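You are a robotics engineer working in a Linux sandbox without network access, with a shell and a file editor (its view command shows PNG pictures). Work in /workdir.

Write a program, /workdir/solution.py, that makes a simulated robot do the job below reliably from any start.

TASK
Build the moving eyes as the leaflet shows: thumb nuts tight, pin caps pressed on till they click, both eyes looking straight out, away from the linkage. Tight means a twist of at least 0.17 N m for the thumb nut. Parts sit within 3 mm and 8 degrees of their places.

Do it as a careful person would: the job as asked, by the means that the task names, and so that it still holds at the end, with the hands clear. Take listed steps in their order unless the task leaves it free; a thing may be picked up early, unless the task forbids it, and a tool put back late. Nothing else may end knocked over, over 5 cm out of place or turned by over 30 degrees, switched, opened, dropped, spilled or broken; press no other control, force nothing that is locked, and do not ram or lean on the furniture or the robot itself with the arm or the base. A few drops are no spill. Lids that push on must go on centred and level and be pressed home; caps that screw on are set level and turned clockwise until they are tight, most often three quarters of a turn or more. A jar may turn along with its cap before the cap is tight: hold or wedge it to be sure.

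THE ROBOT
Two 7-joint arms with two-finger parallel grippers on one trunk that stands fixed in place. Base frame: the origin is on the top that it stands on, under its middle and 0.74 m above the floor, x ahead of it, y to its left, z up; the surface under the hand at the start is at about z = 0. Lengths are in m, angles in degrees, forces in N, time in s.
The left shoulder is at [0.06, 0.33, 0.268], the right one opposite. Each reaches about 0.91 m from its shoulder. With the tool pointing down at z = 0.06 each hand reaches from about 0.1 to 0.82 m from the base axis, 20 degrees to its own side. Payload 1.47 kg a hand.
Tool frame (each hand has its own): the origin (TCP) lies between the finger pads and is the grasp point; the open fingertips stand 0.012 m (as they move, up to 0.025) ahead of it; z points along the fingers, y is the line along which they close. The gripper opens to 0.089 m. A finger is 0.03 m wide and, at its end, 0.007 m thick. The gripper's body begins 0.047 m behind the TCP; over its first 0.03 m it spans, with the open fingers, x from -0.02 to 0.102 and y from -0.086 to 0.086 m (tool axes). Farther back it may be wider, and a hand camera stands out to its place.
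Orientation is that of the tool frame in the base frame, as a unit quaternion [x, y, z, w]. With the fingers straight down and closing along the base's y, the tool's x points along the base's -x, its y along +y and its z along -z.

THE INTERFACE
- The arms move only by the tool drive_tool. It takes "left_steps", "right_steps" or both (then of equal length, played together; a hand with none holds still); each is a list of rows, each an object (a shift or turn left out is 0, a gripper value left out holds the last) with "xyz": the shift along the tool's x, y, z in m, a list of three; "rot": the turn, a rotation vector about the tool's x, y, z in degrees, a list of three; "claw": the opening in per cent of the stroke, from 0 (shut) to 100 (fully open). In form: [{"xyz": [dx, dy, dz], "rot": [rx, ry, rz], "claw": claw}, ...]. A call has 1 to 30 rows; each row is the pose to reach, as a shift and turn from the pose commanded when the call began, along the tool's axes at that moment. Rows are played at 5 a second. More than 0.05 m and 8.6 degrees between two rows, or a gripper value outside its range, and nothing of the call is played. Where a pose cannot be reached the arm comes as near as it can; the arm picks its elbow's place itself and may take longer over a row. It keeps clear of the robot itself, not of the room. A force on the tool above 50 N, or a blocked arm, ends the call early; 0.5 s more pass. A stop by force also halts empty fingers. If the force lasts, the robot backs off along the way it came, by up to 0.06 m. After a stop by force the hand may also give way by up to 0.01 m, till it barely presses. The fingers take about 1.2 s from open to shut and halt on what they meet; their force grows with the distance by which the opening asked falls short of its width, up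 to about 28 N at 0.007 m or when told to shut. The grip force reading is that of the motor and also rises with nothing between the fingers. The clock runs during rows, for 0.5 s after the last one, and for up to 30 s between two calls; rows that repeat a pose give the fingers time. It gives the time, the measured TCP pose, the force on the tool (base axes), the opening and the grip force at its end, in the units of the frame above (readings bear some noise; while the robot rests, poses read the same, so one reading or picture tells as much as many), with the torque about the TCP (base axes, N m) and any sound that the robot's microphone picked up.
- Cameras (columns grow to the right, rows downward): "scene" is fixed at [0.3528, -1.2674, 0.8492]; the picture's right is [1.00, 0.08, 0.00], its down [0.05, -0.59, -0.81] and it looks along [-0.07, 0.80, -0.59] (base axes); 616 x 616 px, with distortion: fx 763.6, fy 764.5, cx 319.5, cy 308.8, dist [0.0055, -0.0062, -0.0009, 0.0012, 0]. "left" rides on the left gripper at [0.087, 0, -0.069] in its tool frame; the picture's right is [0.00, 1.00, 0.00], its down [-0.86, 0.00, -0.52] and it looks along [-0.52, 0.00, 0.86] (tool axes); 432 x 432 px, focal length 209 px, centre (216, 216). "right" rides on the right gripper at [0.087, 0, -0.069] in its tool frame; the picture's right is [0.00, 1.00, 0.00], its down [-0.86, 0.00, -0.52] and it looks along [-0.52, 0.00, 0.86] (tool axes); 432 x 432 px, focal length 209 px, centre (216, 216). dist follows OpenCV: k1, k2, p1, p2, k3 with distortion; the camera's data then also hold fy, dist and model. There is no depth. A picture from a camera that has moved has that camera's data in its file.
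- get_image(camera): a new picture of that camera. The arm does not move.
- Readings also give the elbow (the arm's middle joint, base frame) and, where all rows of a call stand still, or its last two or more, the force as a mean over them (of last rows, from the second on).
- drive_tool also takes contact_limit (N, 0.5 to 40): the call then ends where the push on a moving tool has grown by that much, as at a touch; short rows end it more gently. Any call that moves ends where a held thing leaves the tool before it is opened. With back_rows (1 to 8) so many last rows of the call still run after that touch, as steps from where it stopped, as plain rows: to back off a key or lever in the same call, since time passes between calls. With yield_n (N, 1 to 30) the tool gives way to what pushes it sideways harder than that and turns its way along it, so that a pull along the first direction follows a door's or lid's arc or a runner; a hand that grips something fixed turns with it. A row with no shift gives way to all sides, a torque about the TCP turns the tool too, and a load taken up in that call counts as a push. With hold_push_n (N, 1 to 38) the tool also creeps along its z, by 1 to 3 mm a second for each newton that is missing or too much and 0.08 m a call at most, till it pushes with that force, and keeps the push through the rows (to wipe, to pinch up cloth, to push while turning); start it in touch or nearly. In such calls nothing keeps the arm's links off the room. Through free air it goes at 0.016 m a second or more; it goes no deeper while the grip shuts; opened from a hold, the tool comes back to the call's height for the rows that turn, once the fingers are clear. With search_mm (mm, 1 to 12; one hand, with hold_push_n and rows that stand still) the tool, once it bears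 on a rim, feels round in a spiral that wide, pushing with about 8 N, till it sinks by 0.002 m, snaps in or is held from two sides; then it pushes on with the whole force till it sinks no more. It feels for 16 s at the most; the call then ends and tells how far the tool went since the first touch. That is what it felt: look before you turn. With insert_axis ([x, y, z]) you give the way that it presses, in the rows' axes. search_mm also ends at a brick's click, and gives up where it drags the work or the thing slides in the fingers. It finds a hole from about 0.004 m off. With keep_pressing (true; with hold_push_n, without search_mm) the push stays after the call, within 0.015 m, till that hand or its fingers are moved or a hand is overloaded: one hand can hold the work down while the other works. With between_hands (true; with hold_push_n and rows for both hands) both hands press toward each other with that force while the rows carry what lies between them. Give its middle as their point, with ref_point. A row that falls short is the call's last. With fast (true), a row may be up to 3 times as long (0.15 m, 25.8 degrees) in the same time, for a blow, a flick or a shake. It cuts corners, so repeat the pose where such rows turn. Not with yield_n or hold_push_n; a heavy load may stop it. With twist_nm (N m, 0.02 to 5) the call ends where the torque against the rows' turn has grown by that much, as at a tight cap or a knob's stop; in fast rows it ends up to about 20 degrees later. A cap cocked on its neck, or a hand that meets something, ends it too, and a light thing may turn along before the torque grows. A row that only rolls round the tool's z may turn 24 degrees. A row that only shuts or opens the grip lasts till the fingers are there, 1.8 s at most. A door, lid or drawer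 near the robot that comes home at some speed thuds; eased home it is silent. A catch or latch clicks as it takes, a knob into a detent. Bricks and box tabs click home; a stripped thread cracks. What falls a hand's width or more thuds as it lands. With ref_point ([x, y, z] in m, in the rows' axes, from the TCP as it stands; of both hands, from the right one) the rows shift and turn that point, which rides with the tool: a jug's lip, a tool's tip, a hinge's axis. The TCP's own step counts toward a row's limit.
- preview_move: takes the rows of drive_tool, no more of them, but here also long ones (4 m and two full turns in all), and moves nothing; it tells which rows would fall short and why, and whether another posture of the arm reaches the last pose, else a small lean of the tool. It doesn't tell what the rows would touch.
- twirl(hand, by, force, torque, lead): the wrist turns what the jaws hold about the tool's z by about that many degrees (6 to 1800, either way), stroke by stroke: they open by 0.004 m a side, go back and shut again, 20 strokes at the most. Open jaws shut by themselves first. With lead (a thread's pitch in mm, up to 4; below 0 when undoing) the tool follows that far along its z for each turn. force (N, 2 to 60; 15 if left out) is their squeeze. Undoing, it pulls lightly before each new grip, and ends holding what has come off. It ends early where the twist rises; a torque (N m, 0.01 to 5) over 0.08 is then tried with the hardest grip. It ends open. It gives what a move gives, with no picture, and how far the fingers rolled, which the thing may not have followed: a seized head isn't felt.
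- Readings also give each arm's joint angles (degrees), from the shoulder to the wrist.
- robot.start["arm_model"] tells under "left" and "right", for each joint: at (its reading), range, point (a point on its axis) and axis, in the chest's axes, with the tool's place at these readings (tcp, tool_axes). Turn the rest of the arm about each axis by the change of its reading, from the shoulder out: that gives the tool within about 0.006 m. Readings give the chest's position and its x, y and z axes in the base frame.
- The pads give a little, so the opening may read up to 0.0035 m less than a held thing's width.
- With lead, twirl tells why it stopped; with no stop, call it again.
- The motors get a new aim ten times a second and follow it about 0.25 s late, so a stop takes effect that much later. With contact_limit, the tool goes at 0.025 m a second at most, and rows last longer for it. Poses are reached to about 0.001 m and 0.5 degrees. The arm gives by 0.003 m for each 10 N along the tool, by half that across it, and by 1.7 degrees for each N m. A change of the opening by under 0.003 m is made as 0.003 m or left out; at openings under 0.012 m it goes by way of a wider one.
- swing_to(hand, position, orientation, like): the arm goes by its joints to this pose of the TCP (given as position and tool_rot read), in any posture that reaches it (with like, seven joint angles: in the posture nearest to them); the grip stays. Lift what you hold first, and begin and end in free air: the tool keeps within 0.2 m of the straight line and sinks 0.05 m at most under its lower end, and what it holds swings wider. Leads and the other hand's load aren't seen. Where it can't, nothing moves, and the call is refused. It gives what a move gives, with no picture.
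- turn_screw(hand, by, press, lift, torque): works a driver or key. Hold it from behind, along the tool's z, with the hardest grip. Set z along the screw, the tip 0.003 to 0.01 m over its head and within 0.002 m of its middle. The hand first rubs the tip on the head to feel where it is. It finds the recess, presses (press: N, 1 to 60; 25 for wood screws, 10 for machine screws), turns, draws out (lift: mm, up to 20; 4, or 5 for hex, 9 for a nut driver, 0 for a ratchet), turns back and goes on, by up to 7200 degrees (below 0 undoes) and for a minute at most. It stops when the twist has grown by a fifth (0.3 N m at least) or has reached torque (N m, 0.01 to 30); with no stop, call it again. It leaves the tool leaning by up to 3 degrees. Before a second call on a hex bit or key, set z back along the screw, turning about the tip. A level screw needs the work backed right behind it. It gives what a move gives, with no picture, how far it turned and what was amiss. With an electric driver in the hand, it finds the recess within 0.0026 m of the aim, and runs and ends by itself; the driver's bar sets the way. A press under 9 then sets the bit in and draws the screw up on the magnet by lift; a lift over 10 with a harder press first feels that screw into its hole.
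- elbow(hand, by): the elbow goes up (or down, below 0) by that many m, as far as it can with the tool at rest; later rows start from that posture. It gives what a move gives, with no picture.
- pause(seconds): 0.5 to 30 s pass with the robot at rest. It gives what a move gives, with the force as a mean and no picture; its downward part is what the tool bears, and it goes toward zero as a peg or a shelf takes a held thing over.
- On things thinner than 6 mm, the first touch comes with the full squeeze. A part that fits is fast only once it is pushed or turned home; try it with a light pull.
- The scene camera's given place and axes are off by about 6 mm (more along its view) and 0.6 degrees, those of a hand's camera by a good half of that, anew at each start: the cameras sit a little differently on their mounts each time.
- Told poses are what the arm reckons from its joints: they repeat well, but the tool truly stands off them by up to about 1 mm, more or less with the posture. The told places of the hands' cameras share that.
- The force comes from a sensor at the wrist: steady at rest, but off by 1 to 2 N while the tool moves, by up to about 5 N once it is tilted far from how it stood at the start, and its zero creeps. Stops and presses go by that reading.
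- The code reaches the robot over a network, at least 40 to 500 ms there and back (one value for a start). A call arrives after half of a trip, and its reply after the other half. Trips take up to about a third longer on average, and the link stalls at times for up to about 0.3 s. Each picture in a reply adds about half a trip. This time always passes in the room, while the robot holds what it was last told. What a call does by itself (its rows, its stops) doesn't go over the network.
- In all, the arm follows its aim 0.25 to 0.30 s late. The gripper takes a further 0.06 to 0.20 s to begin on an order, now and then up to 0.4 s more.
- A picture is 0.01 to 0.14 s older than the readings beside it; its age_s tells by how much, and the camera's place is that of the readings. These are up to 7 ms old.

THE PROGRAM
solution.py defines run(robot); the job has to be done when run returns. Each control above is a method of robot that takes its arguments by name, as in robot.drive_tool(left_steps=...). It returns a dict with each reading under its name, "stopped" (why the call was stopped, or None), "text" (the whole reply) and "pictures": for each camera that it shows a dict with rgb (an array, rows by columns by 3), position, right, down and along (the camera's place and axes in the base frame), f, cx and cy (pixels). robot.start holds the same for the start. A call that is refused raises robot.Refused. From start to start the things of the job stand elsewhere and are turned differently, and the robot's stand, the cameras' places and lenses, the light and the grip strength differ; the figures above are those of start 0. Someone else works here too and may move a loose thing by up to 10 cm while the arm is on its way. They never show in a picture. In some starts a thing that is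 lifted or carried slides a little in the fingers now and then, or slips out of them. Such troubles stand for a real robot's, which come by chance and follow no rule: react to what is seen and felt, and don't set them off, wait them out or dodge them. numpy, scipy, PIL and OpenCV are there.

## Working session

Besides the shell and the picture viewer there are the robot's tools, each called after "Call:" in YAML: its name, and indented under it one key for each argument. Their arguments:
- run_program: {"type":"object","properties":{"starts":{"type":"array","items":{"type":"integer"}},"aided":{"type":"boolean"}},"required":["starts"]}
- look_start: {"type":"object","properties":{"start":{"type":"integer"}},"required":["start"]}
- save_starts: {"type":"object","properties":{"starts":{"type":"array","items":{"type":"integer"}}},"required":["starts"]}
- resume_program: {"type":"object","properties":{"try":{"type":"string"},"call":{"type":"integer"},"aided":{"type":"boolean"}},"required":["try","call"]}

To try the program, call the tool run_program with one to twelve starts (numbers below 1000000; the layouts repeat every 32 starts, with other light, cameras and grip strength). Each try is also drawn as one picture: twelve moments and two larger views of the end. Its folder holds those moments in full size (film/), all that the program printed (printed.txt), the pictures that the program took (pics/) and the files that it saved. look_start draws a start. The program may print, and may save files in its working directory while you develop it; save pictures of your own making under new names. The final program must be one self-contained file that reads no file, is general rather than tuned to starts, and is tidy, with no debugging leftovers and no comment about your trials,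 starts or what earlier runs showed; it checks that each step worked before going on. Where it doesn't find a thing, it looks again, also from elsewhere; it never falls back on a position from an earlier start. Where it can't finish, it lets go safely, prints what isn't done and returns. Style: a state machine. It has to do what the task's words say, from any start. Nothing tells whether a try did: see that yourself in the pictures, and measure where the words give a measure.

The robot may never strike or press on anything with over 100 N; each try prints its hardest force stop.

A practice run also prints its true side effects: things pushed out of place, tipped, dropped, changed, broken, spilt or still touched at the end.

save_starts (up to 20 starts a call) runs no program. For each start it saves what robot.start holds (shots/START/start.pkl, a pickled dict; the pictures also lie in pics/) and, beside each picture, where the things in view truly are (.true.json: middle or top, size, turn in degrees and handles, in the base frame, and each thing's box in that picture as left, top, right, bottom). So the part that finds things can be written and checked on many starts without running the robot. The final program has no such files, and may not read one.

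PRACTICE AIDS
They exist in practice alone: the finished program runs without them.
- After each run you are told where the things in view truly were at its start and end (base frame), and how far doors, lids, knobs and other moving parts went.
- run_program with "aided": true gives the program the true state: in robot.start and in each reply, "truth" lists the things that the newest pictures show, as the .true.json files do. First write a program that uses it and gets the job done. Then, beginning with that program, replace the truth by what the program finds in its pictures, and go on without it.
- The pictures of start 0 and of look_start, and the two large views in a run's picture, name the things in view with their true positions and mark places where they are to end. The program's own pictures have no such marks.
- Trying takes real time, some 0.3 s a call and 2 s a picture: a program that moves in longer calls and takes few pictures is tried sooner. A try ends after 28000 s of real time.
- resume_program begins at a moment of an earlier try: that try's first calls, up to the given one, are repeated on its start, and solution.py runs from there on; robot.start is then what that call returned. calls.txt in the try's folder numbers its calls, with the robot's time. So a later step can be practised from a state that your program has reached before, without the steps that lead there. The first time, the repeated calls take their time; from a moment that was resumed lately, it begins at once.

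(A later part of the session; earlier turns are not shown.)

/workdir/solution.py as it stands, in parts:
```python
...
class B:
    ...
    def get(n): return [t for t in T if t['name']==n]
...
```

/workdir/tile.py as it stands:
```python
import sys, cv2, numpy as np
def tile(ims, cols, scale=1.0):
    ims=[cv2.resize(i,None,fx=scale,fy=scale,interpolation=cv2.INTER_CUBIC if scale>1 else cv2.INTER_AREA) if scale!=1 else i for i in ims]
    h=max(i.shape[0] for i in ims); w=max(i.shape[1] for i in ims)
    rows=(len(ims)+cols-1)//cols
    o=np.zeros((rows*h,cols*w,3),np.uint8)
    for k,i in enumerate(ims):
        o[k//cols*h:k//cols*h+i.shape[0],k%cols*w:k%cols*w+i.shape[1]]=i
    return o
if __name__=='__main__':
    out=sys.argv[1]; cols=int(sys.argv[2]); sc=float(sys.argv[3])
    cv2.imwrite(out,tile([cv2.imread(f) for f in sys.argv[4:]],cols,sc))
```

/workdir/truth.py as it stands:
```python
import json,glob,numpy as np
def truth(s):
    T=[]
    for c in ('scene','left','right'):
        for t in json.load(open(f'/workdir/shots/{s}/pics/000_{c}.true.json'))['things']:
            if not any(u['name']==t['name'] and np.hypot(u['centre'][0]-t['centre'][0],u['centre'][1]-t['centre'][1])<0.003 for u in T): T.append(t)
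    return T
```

View /workdir/runs/006_start13/film.png

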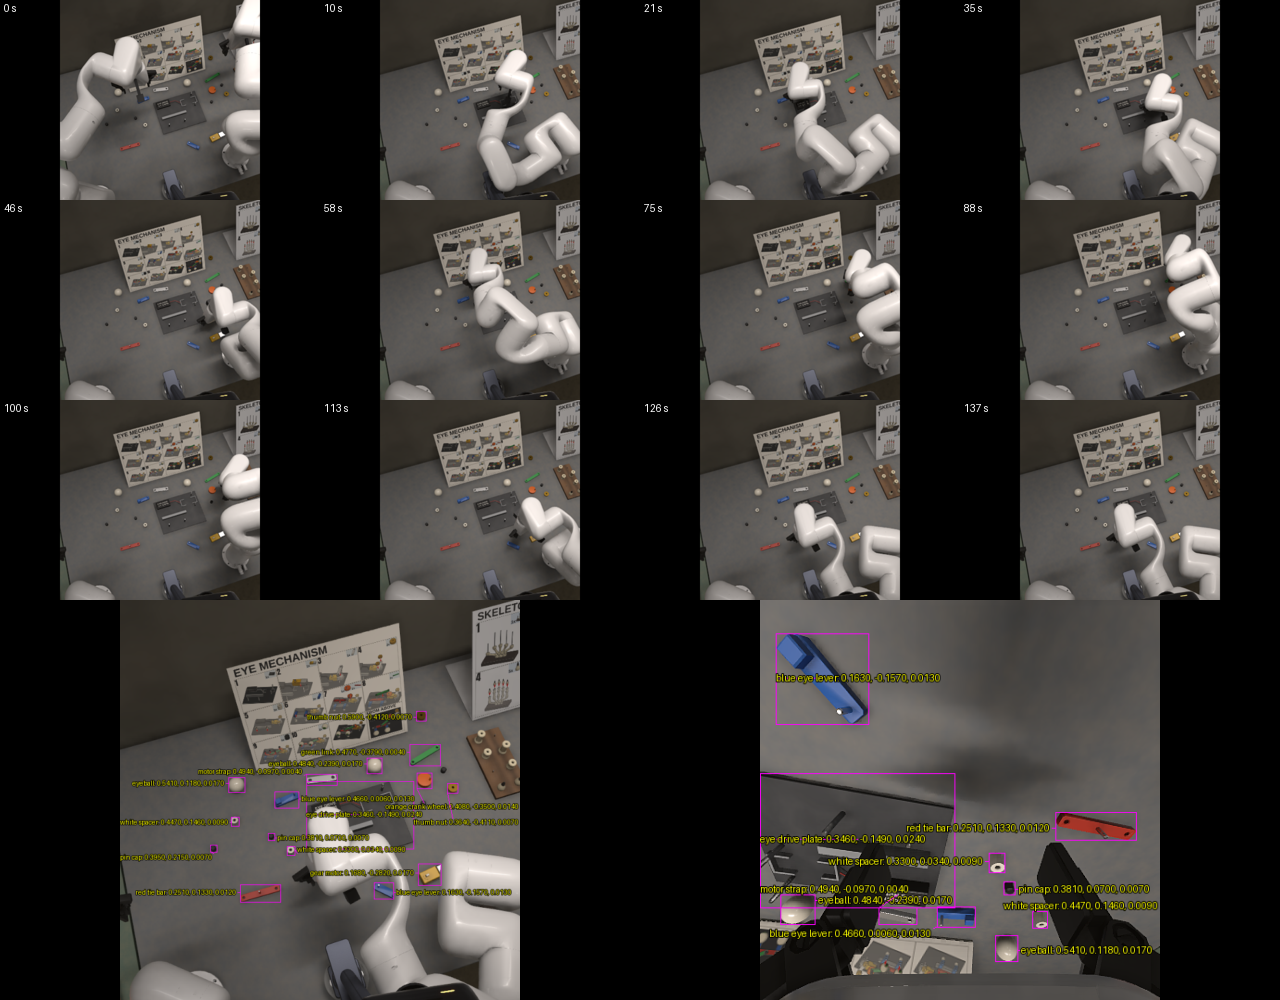

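View /workdir/tmp/a.png

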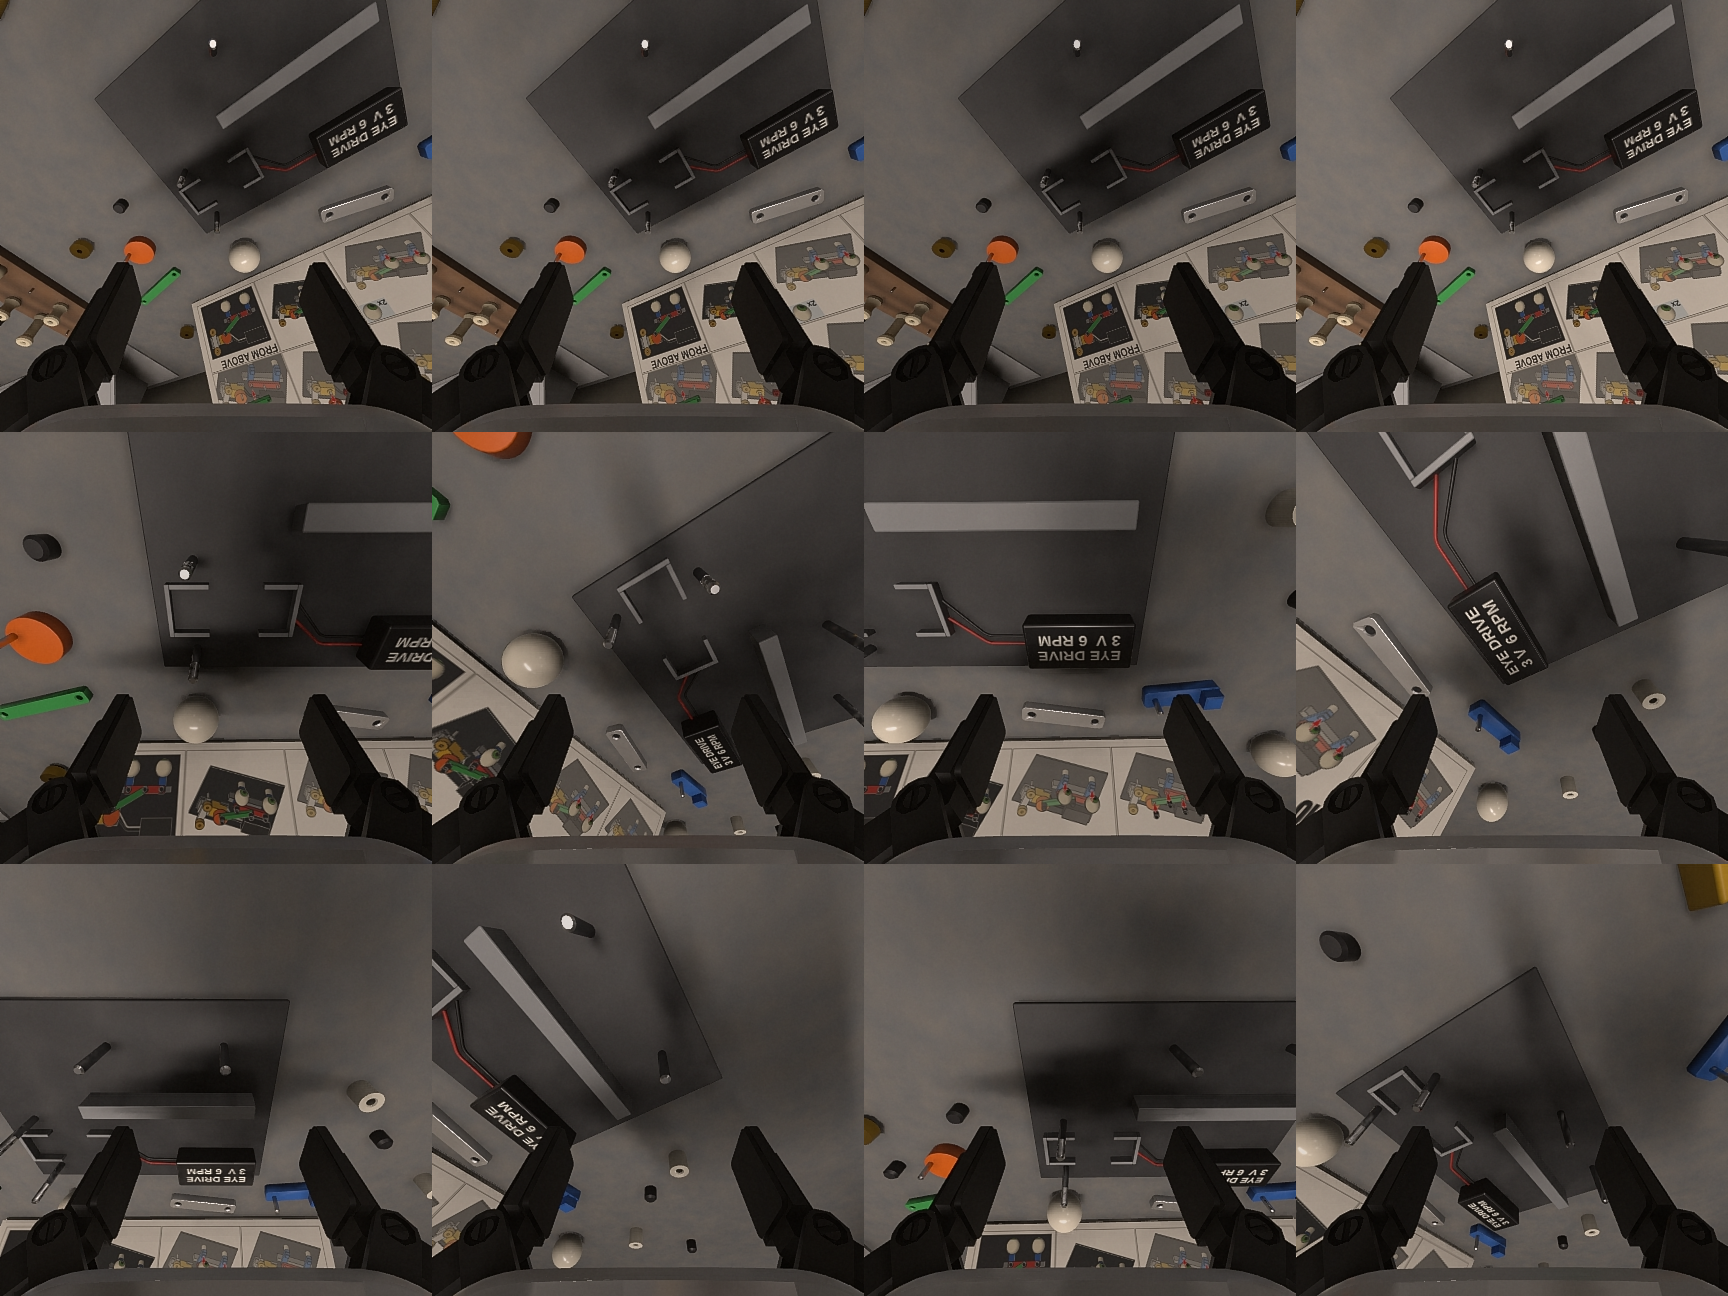

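View /workdir/tmp/a.png

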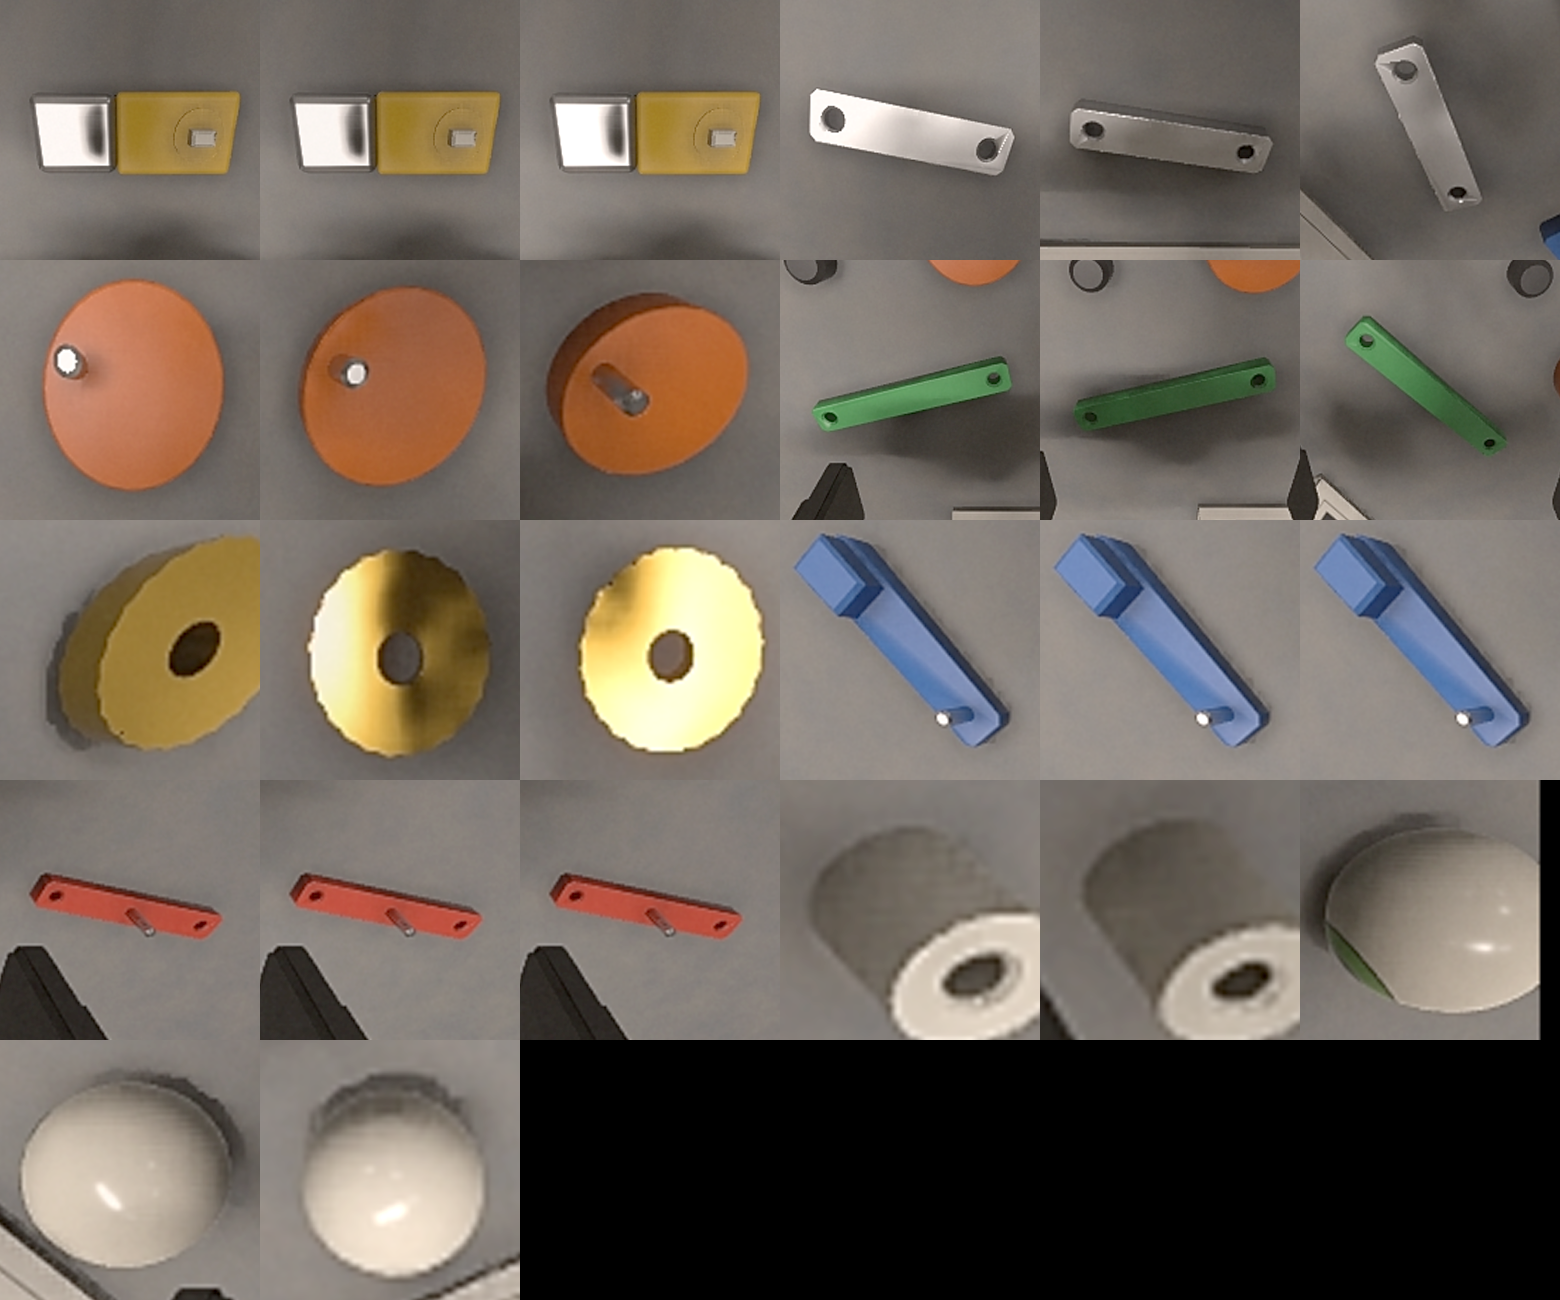

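```bash
cd /workdir; python3 - <<'EOF'
import cv2,numpy as np,pickle
from truth import truth
from tile import tile
col={'eye drive plate':(60,60,60),'white spacer':(255,255,255),'blue eye lever':(255,80,0),'eyeball':(220,255,255),'gear motor':(0,220,255),'motor strap':(200,200,200),'orange crank wheel':(0,120,255),'red tie bar':(0,0,255),'green link':(0,200,0),'thumb nut':(0,140,170),'pin cap':(0,0,0)}
out=[]
S=200
for s in range(32):
    im=np.full((190,280,3),130,np.uint8)
    f=lambda x,y:(int(145-y*S),int(172-x*S))
    for b in ((0.06,0.33),(0.06,-0.33)): cv2.circle(im,f(*b),int(0.063*S),(240,240,240),1)
    cv2.circle(im,f(0,0),2,(0,0,0),1)
    for t in truth(s):
        a=np.radians(t['yaw']);R=np.array([[np.cos(a),-np.sin(a)],[np.sin(a),np.cos(a)]])
        P=[np.array(t['centre'][:2])+R@(np.array(k)*t['size'][:2])/2 for k in ((1,1),(1,-1),(-1,-1),(-1,1))]
        cv2.fillPoly(im,[np.array([f(*p) for p in P])],col[t['name']])
    cv2.putText(im,str(s),(2,14),0,0.5,(255,255,255)); im[0]=0; im[:,0]=0
    out.append(im)
cv2.imwrite('tmp/a.png',tile(out,6))
ims=[]
for s in (4,15,20,29):
    ims+= [cv2.resize(cv2.imread(f'shots/{s}/pics/000_scene.png'),(432,432),interpolation=cv2.INTER_AREA)]
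for c in ('left','right'):
    for s in (4,15,20,29): ims+=[cv2.imread(f'shots/{s}/pics/000_{c}.png')]
cv2.imwrite('tmp/b.png',tile(ims,4))
EOF
```

```text
(no output)
```

View /workdir/tmp/a.png

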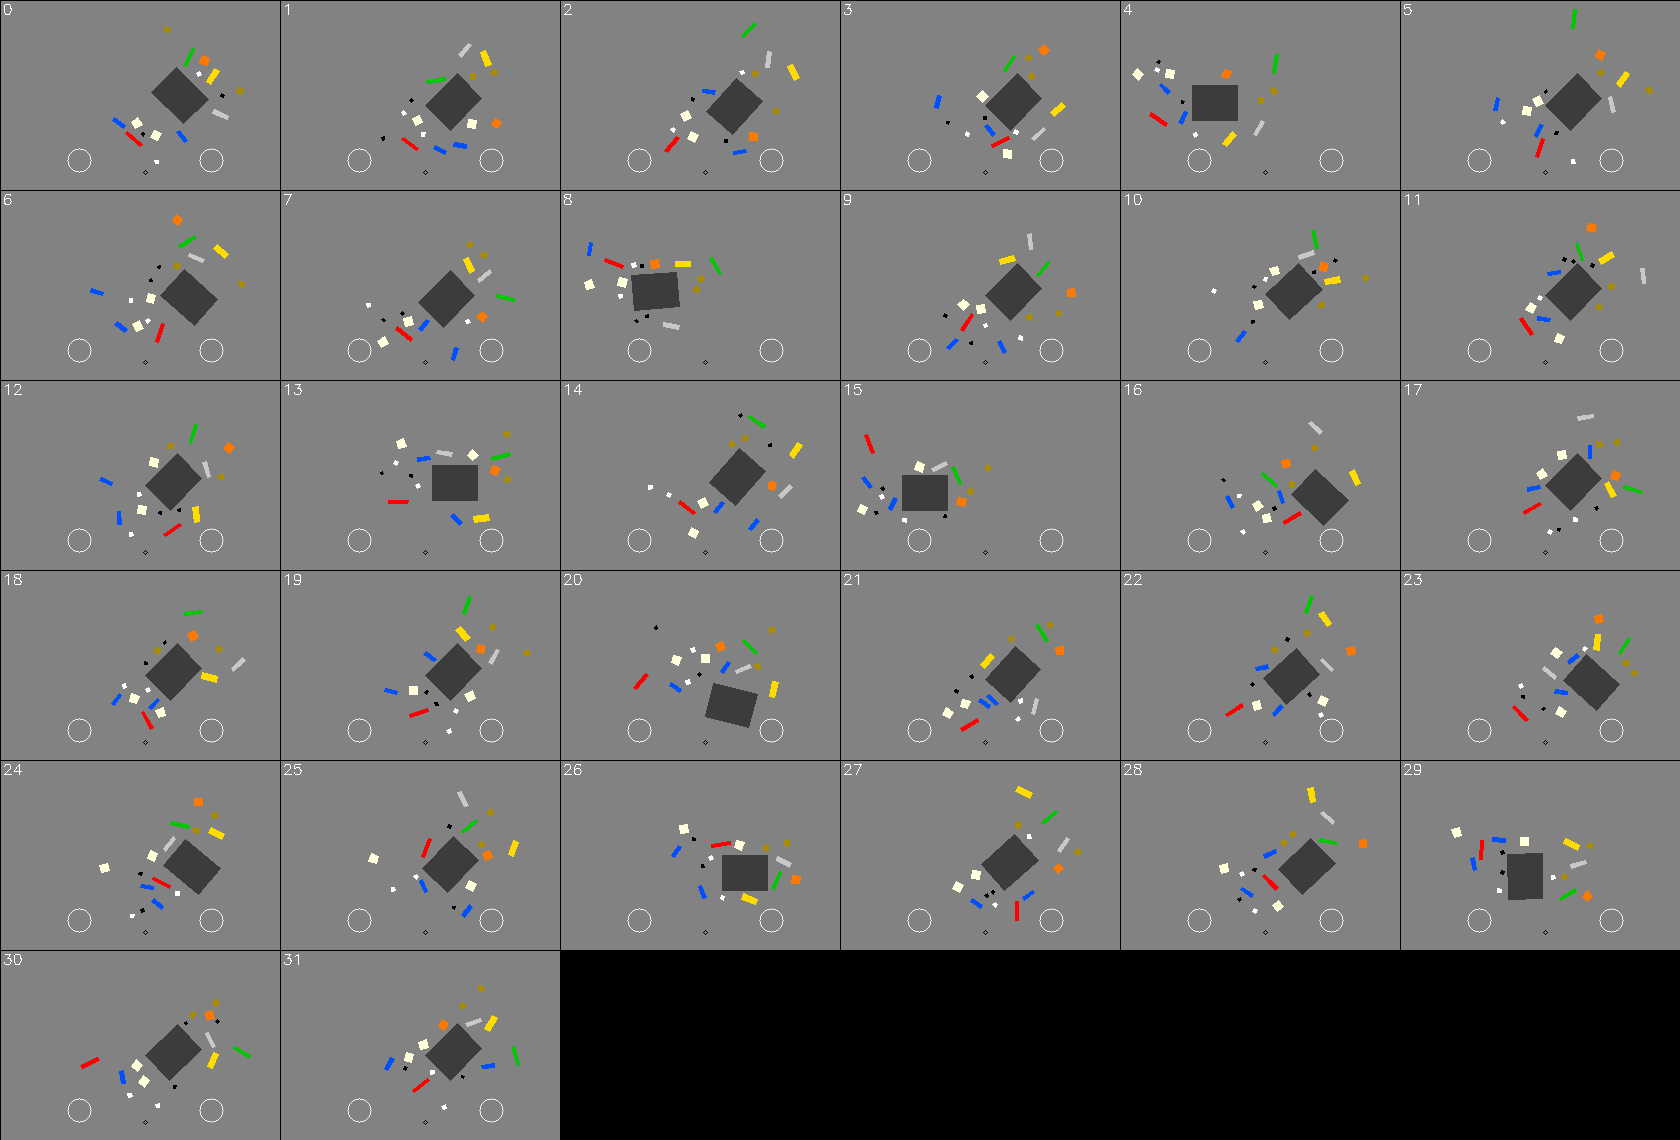

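View /workdir/tmp/b.png

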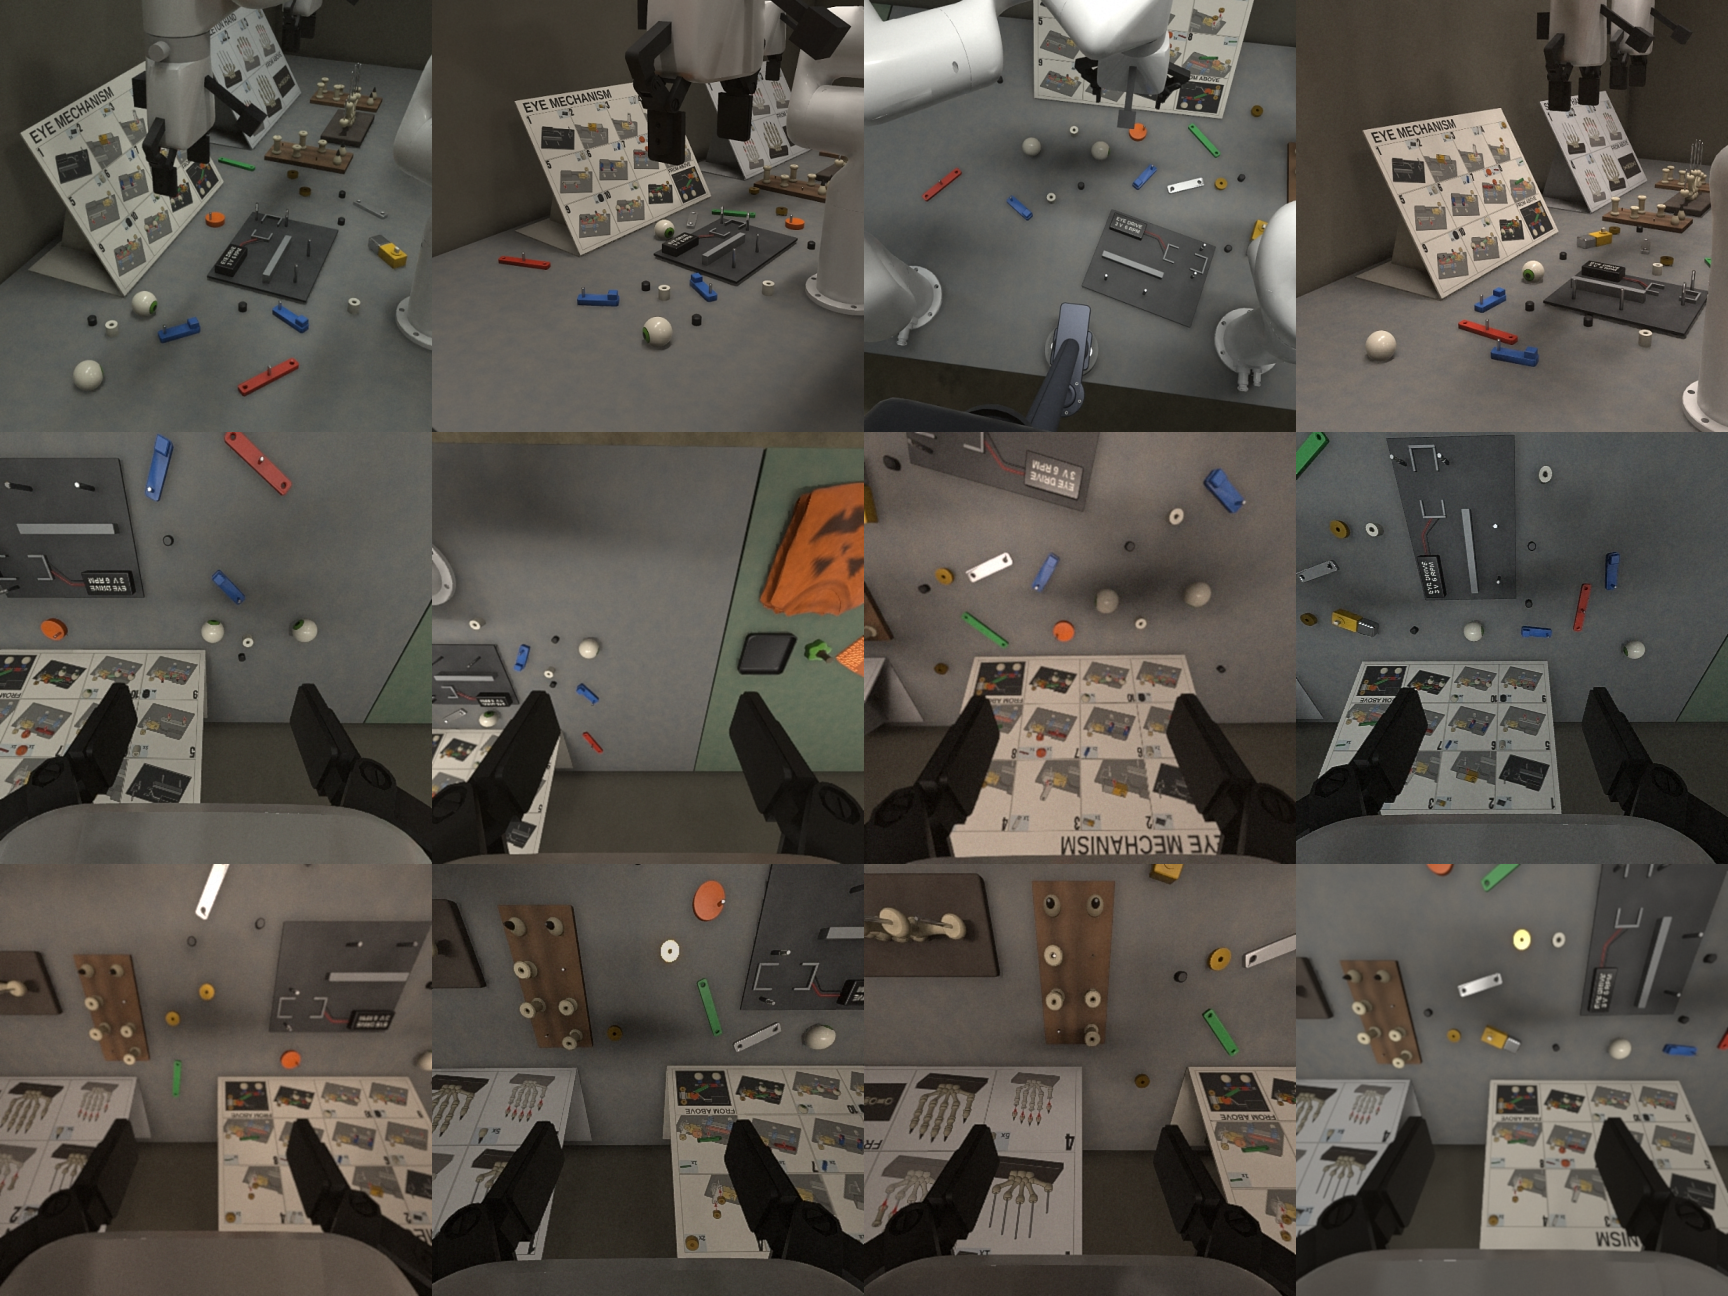

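```bash
cd /workdir; python3 - <<'EOF'
import numpy as np,pickle
from scipy.spatial.transform import Rotation as Rot
np.set_printoptions(precision=4,suppress=True,linewidth=200)
for s in range(0,32,2):
    st=pickle.load(open(f'shots/{s}/start.pkl','rb'))
    for h in ('left','right'):
        p=st['pictures'][h]; R=Rot.from_quat(st[h+'_tool_rot']).as_matrix()
        print(s,h[0],R.T@(p['position']-st[h+'_position']),R.T@p['along'],R.T@p['right'],p['f'],p.get('fy'),p['cx'],p['cy'],p.get('dist'),p.get('model'),p['rgb'].shape[0])
print([ (pickle.load(open(f'shots/{s}/start.pkl','rb'))['pictures']['scene'].get('model')) for s in range(32)])
print(set(str(pickle.load(open(f'shots/{s}/start.pkl','rb'))['arm_model'][h]['point'][0]) for s in range(32) for h in ('left','right')))
EOF
```

```text
0 l [ 0.0868  0.     -0.0696] [-0.5162  0.0003  0.8565] [-0.002   1.     -0.0016] 209.0 None 216.0 216.0 None None 432
0 r [ 0.0861 -0.0012 -0.0699] [-0.5156  0.0012  0.8568] [-0.001  1.    -0.002] 209.0 None 216.0 216.0 None None 432
2 l [ 0.0869  0.0006 -0.0694] [-0.5164  0.0009  0.8563] [-0.0001  1.     -0.001 ] 209.0 None 216.0 216.0 None None 432
2 r [ 0.0863  0.0011 -0.07  ] [-0.5166  0.0016  0.8562] [ 0.0017  1.     -0.0009] 209.0 None 216.0 216.0 None None 432
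4 l [ 0.087  -0.0001 -0.0694] [-0.5161 -0.0021  0.8565] [-0.0025  1.      0.001 ] 209.0 None 216.0 216.0 None None 432
4 r [ 0.0884 -0.0002 -0.0702] [-0.5168 -0.0019  0.8562] [-0.0009  1.      0.0016] 209.0 None 216.0 216.0 None None 432
6 l [ 0.0862 -0.0001 -0.0695] [-0.5176  0.      0.8556] [0.0008 1.     0.0005] 209.0 None 216.0 216.0 None None 432
6 r [ 0.0849  0.0002 -0.0702] [-0.5185  0.0002  0.855 ] [ 0.0002  1.     -0.0002] 209.0 None 216.0 216.0 None None 432
8 l [ 0.0872 -0.0002 -0.0691] [-0.5175 -0.0009  0.8557] [0.0001 1.     0.0011] 209.0 None 216.0 216.0 None None 432
8 r [ 0.0886  0.0006 -0.0697] [-0.5173 -0.0006  0.8558] [0.0004 1.     0.0009] 209.0 None 216.0 216.0 None None 432
10 l [ 0.087   0.     -0.0695] [-0.5172 -0.0012  0.8558] [-0.0006  1.      0.001 ] 209.0 None 216.0 216.0 None None 432
10 r [ 0.0878  0.0007 -0.0698] [-0.5176 -0.0018  0.8556] [0.0007 1.     0.0025] 209.0 None 216.0 216.0 None None 432
12 l [ 0.087   0.0003 -0.0694] [-0.5154  0.0012  0.857 ] [-0.0003  1.     -0.0016] 209.0 None 216.0 216.0 None None 432
12 r [ 0.0878  0.0012 -0.07  ] [-0.5161  0.0005  0.8565] [-0.0002  1.     -0.0008] 209.0 None 216.0 216.0 None None 432
14 l [ 0.0865 -0.0003 -0.0695] [-0.5176  0.0003  0.8556] [ 0.0002  1.     -0.0003] 209.0 None 216.0 216.0 None None 432
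14 r [ 0.0866 -0.002  -0.0702] [-0.5185  0.0014  0.8551] [ 0.0018  1.     -0.0006] 209.0 None 216.0 216.0 None None 432
16 l [ 0.0864  0.0002 -0.069 ] [-0.5184 -0.0003  0.8551] [0.0002 1.     0.0005] 209.0 None 216.0 216.0 None None 432
16 r [ 0.0855 -0.0002 -0.0699] [-0.5186  0.0011  0.855 ] [ 0.0005  1.     -0.001 ] 209.0 None 216.0 216.0 None None 432
18 l [ 0.0899 -0.0001 -0.0679] [-0.5163 -0.0008  0.8564] [-0.0004  1.      0.0006] 209.0 None 216.0 216.0 None None 432
18 r [ 0.0881  0.0005 -0.0699] [-0.5161 -0.0019  0.8565] [-0.0013  1.      0.0015] 209.0 None 216.0 216.0 None None 432
20 l [ 0.0866  0.0003 -0.0691] [-0.5169 -0.0004  0.856 ] [-0.0011  1.     -0.0002] 209.0 None 216.0 216.0 None None 432
20 r [ 0.0853  0.0004 -0.0702] [-0.5166 -0.0002  0.8563] [-0.0017  1.     -0.0008] 209.0 None 216.0 216.0 None None 432
22 l [ 0.0869  0.0004 -0.0694] [-0.5162 -0.0007  0.8565] [-0.0016  1.     -0.0002] 209.0 None 216.0 216.0 None None 432
22 r [ 0.0868  0.0016 -0.0702] [-0.5159 -0.0023  0.8567] [-0.0016  1.      0.0018] 209.0 None 216.0 216.0 None None 432
24 l [ 0.087  -0.0006 -0.0695] [-0.5158  0.      0.8566] [-0.0008  1.     -0.0006] 209.0 None 216.0 216.0 None None 432
24 r [ 0.088  -0.0008 -0.0703] [-0.5163  0.      0.8563] [-0.0011  1.     -0.0007] 209.0 None 216.0 216.0 None None 432
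26 l [ 0.0868  0.0006 -0.0692] [-0.5167 -0.0008  0.8562] [-0.0007  1.      0.0005] 209.0 None 216.0 216.0 None None 432
26 r [ 0.0865  0.002  -0.0704] [-0.5158  0.0006  0.8566] [-0.0002  1.     -0.0007] 209.0 None 216.0 216.0 None None 432
28 l [ 0.0869  0.0002 -0.0693] [-0.5183 -0.0012  0.8551] [-0.0016  1.      0.0005] 209.0 None 216.0 216.0 None None 432
28 r [ 0.0872  0.0019 -0.0699] [-0.5183 -0.0013  0.8552] [-0.0012  1.      0.0009] 209.0 None 216.0 216.0 None None 432
30 l [ 0.0873  0.     -0.0693] [-0.5188  0.0008  0.8549] [-0.0006  1.     -0.0013] 209.0 None 216.0 216.0 None None 432
30 r [ 0.0881  0.0008 -0.0698] [-0.5196  0.002   0.8544] [ 0.0009  1.     -0.0018] 209.0 None 216.0 216.0 None None 432
['radial', 'radial', 'radial', 'radial', 'radial', 'radial', 'radial', 'radial', 'radial', 'radial', 'radial', 'radial', 'radial', 'radial', 'radial', 'radial', 'radial', 'radial', 'radial', 'radial', 'radial', 'radial', 'radial', 'radial', 'radial', 'radial', 'radial', 'radial', 'radial', 'radial', 'radial', 'radial']
{'[0.06, 0.33, 0.0]', '[0.06, -0.33, 0.0]'}
```

```bash
cd /workdir; mkdir -p src; cat > src/a_base.py <<'EOF'
"""Builds the eye mechanism of the leaflet with a two-armed robot."""
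import itertools
import math

import cv2
import numpy as np
from scipy import ndimage
from scipy.spatial import ConvexHull
from scipy.spatial.transform import Rotation

MM = 0.001
HANDS = ("left", "right")
UP = np.array([0.0, 0.0, 1.0])


# ---------------------------------------------------------------- poses (4 x 4 matrices)

def unit(v):
    v = np.asarray(v, float)
    return v / max(np.linalg.norm(v), 1e-12)


def wrap(angle, period=360.0):
    """The angle in degrees, brought within half a period of zero."""
    return (angle + period / 2) % period - period / 2


def rotation(vector):
    """The matrix of a rotation vector in radians."""
    return cv2.Rodrigues(np.asarray(vector, float))[0]


def pose(position=(0, 0, 0), axes=None):
    T = np.eye(4)
    T[:3, 3] = position
    if axes is not None:
        T[:3, :3] = axes
    return T


def flat(x=0.0, y=0.0, z=0.0, yaw=0.0):
    """An upright pose, turned by yaw degrees."""
    return pose((x, y, z), rotation(UP * math.radians(yaw)))


def turned(x=0.0, y=0.0, z=0.0):
    """A pure turn by a rotation vector in degrees."""
    return pose(axes=rotation(np.radians([x, y, z])))


def inverse(T):
    return pose(-T[:3, :3].T @ T[:3, 3], T[:3, :3].T)


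def carry(T, points):
    return np.asarray(points, float) @ T[:3, :3].T + T[:3, 3]


def raised(T, height):
    return flat(z=height) @ T


def yaw_of(T):
    return math.degrees(math.atan2(T[1, 0], T[0, 0]))


def tilt_of(T):
    return math.degrees(math.acos(np.clip(T[2, 2], -1, 1)))


def difference(A, B):
    """Shift (m) and rotation vector (degrees) from A to B, in the axes of A."""
    D = inverse(A) @ B
    return D[:3, 3], Rotation.from_matrix(D[:3, :3]).as_rotvec(degrees=True)


def apart(A, B):
    """Distance (m) and angle (degrees) between two poses."""
    shift, turn = difference(A, B)
    return float(np.linalg.norm(shift)), float(np.linalg.norm(turn))


def nudge(step):
    """The pose of a small step: three shifts, then a rotation vector in radians."""
    return pose(step[:3], rotation(step[3:]))


DOWN = pose(axes=np.diag([-1.0, 1.0, -1.0]))


def downward(x, y, z, yaw=0.0):
    """A tool pose with the fingers straight down; the hand's camera looks toward yaw."""
    return flat(x, y, z, yaw) @ DOWN
EOF
cat > src/b_arm.py <<'EOF'


# ---------------------------------------------------------------- arm kinematics

class Kinematics:
    """One arm's joint chain, from the model that the robot tells."""

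    def __init__(self, model, chest):
        self.reading = np.array(model["at"], float)
        self.limits = np.array(model["range"], float)
        self.points = carry(chest, model["point"])
        self.axes = np.array([unit(a) for a in model["axis"]]) @ chest[:3, :3].T
        axes = Rotation.from_matrix(np.array(model["tool_axes"]).T).as_matrix()
        self.tool = chest @ pose(model["tcp"], axes)
        self.shoulder = self.points[0]

    def chain(self, joints):
        """The tool's pose and each joint's point and axis at these angles."""
        T, points, axes = np.eye(4), [], []
        for point, axis, angle in zip(self.points, self.axes, np.radians(joints - self.reading)):
            points.append(T[:3, :3] @ point + T[:3, 3])
            axes.append(T[:3, :3] @ axis)
            R = rotation(axis * angle)
            T = T @ pose(point - R @ point, R)
        return T @ self.tool, np.array(points), np.array(axes)

    def solve(self, target, seed=None):
        """Joint angles for a tool pose with the elbow up, or None out of reach."""
        joints = self.first_guess(target) if seed is None else np.array(seed, float)
        free = [0, 1, 3, 4, 5, 6]
        for _ in range(40):
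            T, points, axes = self.chain(joints)
            turn = Rotation.from_matrix(target[:3, :3] @ T[:3, :3].T).as_rotvec()
            error = np.r_[target[:3, 3] - T[:3, 3], 0.3 * turn]
            if np.abs(error).max() < 2e-4:
                joints[6] = wrap(joints[6])
                inside = (joints > self.limits[:, 0] + 4) & (joints < self.limits[:, 1] - 4)
                return joints if inside.all() and joints[3] > 22 else None
            J = np.hstack([np.cross(axes, T[:3, 3] - points), 0.3 * axes])[free].T
            step = np.degrees(np.linalg.solve(J.T @ J + 1e-4 * np.eye(6), J.T @ error))
            joints[free] += step * min(1.0, 25 / np.abs(step).max())
        return None

    def first_guess(self, target):
        wrist = target[:3, 3] - 0.2 * target[:3, 2] - self.shoulder
        bearing = math.degrees(math.atan2(wrist[1], wrist[0]))
        joints = np.array([bearing * np.sign(self.axes[0][2]), 15, 0, 115, 0, 50, 0.0])
        T, _, axes = self.chain(joints)
        x = target[:3, 0]
        joints[6] = math.degrees(math.atan2(np.cross(T[:3, 0], x) @ axes[6], T[:3, 0] @ x))
        return joints
EOF
cat src/a_base.py src/b_arm.py > k.py; python3 - <<'EOF'
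from k import *
import pickle,time
np.set_printoptions(precision=3,suppress=True,linewidth=200)
st=pickle.load(open('shots/13/start.pkl','rb')); s2=pickle.load(open('shots/1/start.pkl','rb'))
for h in HANDS:
    K=Kinematics(st['arm_model'][h],pose(st['chest position']))
    print(K.chain(np.array(s2[h+'_joint angles']))[0][:3,3],s2[h+'_position'])
    T,p,a=K.chain(np.zeros(7)); print(T[:3],p,a,sep='\n')
    for r in (0.12,0.16,0.2,0.3,0.5,0.7,0.75,0.78):
        t=time.time()
        print(r,[K.solve(downward(0.06+r,K.shoulder[1],z,30)) for z in (0.025,0.1,0.3)],round(time.time()-t,3))
EOF
```

```text
[0.459 0.058 0.22 ] [0.4594, 0.0581, 0.2198]
[[-1.     0.     0.    -0.041]
 [-0.    -1.    -0.     0.33 ]
 [ 0.    -0.     1.     1.151]]
[[ 0.06   0.33   0.268]
 [ 0.06   0.33   0.268]
 [ 0.06   0.33   0.561]
 [ 0.112  0.33   0.561]
 [ 0.035  0.33   0.904]
 [ 0.035  0.33   0.904]
 [-0.041  0.33   1.001]]
[[ 0.  0. -1.]
 [-0.  1.  0.]
 [-0. -0. -1.]
 [-0.  1.  0.]
 [-0.  0. -1.]
 [-0.  1.  0.]
 [-0.  0. -1.]]
0.12 [None, None, array([   0.014,  -75.699,    0.   ,  152.194,   -0.002,  103.505, -149.988])] 0.01
0.16 [None, None, array([   0.011,  -66.605,    0.   ,  150.431,   -0.001,   96.17 , -149.991])] 0.004
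0.2 [None, None, array([   0.009,  -57.444,    0.   ,  147.581,   -0.001,   89.861, -149.993])] 0.003
0.3 [array([   0.008,   -4.411,    0.   ,  163.581,    0.008,   20.829, -150.004]), array([   0.007,  -20.682,    0.   ,  160.988,    0.002,   39.694, -149.999]), array([   0.007,  -35.426,    0.   ,  136.642,    0.001,   78.783, -149.996])] 0.003
0.5 [array([   0.005,   24.434,    0.   ,  121.75 ,    0.009,   33.815, -150.005]), array([   0.005,   15.432,    0.   ,  120.046,    0.006,   44.52 , -150.002]), array([   0.004,    4.023,    0.   ,  100.36 ,    0.004,   75.615, -150.   ])] 0.002
0.7 [array([   0.001,   62.134,    0.   ,   54.948,    0.007,   62.908, -150.   ]), array([   0.001,   57.069,    0.   ,   51.672,    0.007,   71.246, -150.   ]), None] 0.009
0.75 [None, None, None] 0.021
0.78 [None, None, None] 0.021
[ 0.381 -0.264  0.342] [0.3805, -0.2638, 0.3421]
[[-1.    -0.    -0.    -0.041]
 [ 0.    -1.    -0.    -0.33 ]
 [-0.    -0.     1.     1.15 ]]
[[ 0.06  -0.33   0.268]
 [ 0.06  -0.33   0.268]
 [ 0.06  -0.33   0.561]
 [ 0.112 -0.33   0.561]
 [ 0.035 -0.33   0.904]
 [ 0.035 -0.33   0.904]
 [-0.041 -0.33   1.001]]
[[ 0.  0.  1.]
 [ 0.  1.  0.]
 [ 0.  0.  1.]
 [ 0.  1. -0.]
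 [-0. -0.  1.]
 [ 0.  1.  0.]
 [-0. -0.  1.]]
0.12 [None, None, array([ -0.02 , -75.682,   0.   , 152.19 ,   0.007, 103.493, 149.978])] 0.01
0.16 [None, None, array([ -0.015, -66.591,   0.   , 150.429,   0.007,  96.16 , 149.984])] 0.003
0.2 [None, None, array([ -0.012, -57.43 ,   0.   , 147.58 ,   0.007,  89.852, 149.987])] 0.003
0.3 [array([ -0.005,  -4.408,   0.   , 163.598,   0.019,  20.812, 149.984]), array([ -0.006, -20.679,   0.   , 161.   ,   0.012,  39.68 , 149.989]), array([ -0.008, -35.415,   0.   , 136.64 ,   0.008,  78.776, 149.991])] 0.003
0.5 [array([ -0.004,  24.44 ,   0.   , 121.756,   0.013,  33.805, 149.991]), array([ -0.004,  15.439,   0.   , 120.049,   0.011,  44.512, 149.993]), array([ -0.005,   4.038,   0.   , 100.347,   0.008,  75.616, 149.995])] 0.002
0.7 [array([ -0.003,  62.169,   0.   ,  54.896,   0.008,  62.928, 149.996]), array([ -0.003,  57.11 ,   0.   ,  51.607,   0.007,  71.272, 149.996]), None] 0.01
0.75 [None, None, None] 0.021
0.78 [None, None, None] 0.02
```

```bash
cd /workdir; cat > xlib.py <<'EOF'

import pickle
np.set_printoptions(precision=4,suppress=True,linewidth=200)
MOUNT=pose((0.087,0,-0.0694),np.array([[0,1,0],unit([-0.856,0,-0.517]),unit([-0.517,0,0.856])]).T)
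class X:
    def __init__(s,robot):
        s.r=robot; s.last=robot.start; s.log=[]; s.truth=robot.start.get('truth')
        s.K={h:Kinematics(robot.start['arm_model'][h],pose(robot.start['chest position'])) for h in HANDS} if 'arm_model' in robot.start else None
    def tool(s,h):
        return pose(s.last[h+'_position'],Rotation.from_quat(s.last[h+'_tool_rot']).as_matrix())
    def note(s,r):
        s.last=r; return r
    def swing(s,h,T):
        q=s.K[h].solve(T)
        if q is None: print('no ik',h,T[:3,3]); return False
        try:
            t=s.last['t']
            s.note(s.r.swing_to(hand=h,position=T[:3,3].tolist(),orientation=Rotation.from_matrix(T[:3,:3]).as_quat().tolist(),like=q.tolist()))
        except s.r.Refused as e:
            print('refused',h,T[:3,3],e); return False
        d=apart(s.tool(h),T); dq=np.abs(q-s.last[h+'_joint angles']).max()
        if d[0]>0.002 or dq>3 or s.last['stopped']: print('swing',h,d,dq,s.last['stopped'],s.last['t']-t)
        return True
    def move(s,h,T,claw=None,step=0.04,**kw):
        d,rv=difference(s.tool(h),T)
        n=int(max(1,np.ceil(np.linalg.norm(d)/step),np.ceil(np.linalg.norm(rv)/8)))
        rows=[dict(xyz=(d*k/n).tolist(),rot=(rv*k/n).tolist()) for k in range(1,n+1)]
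        if claw is not None:
            for r in rows: r['claw']=claw
        return s.note(s.r.drive_tool(**{h+'_steps':rows},**kw))
    def claw(s,h,w):
        return s.note(s.r.drive_tool(**{h+'_steps':[dict(claw=float(np.clip(w/0.089*100,0,100)))]}))
    def snap(s,h,tag=''):
        g=s.r.get_image(camera=h)
        s.log.append(dict(tag=tag,hand=h,pic=g['pictures'][h],tools={k:s.tool(k) for k in HANDS},widths={k:s.last[k+'_grip_width'] for k in HANDS},truth=g.get('truth')))
        return g
    def save(s):
        pickle.dump(s.log,open('log.pkl','wb'))
    def get(s,n): return [t for t in s.truth if t['name']==n]
def aim(cam,target,down):
    along=unit(np.asarray(target)-cam); down=unit(down-along*np.dot(down,along))
    return pose(cam,np.array([np.cross(down,along),down,along]).T)@inverse(MOUNT)
EOF
cat > e1.py <<'EOF'
def run(robot):
    x=X(robot)
    try: go(x)
    finally: x.save()
def go(x):
    x.swing('left',downward(0.25,0.55,0.3,60)); print(x.last['text'])
    x.swing('right',downward(0.3,-0.45,0.3,-20))
    x.swing('left',downward(0.3,0.4,0.1,0))
    for w in (0.089,0.06,0.04,0.028,0.018,0.012,0.0):
        x.claw('left',w); x.snap('left','fingers')
        x.move('left',downward(0.3,0.4,0.035))
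        r=x.move('left',downward(0.3,0.4,0.005),contact_limit=3,step=0.003)
        print(w,r['left_grip_width'],r['left_position'],r['left_ft_force'],r['stopped'],r['t'])
        x.move('left',downward(0.3,0.4,0.06))
    x.swing('left',downward(0.3,0.15,0.15,0))
    for yaw in (0,90):
        x.swing('left',downward(0.3,0.15,0.15,yaw-0))
        x.swing('right',aim(np.array([0.3,-0.15,0.26]),np.array([0.3,0.15,0.2]),UP))
        for w in (0.089,0.04,0.018):
            x.claw('left',w); x.snap('right','gripper')
    print(x.last['text'])
EOF
cat k.py xlib.py e1.py > solution.py; cat > quiet.txt <<'EOF'
EOF
```

```text
(no output)
```

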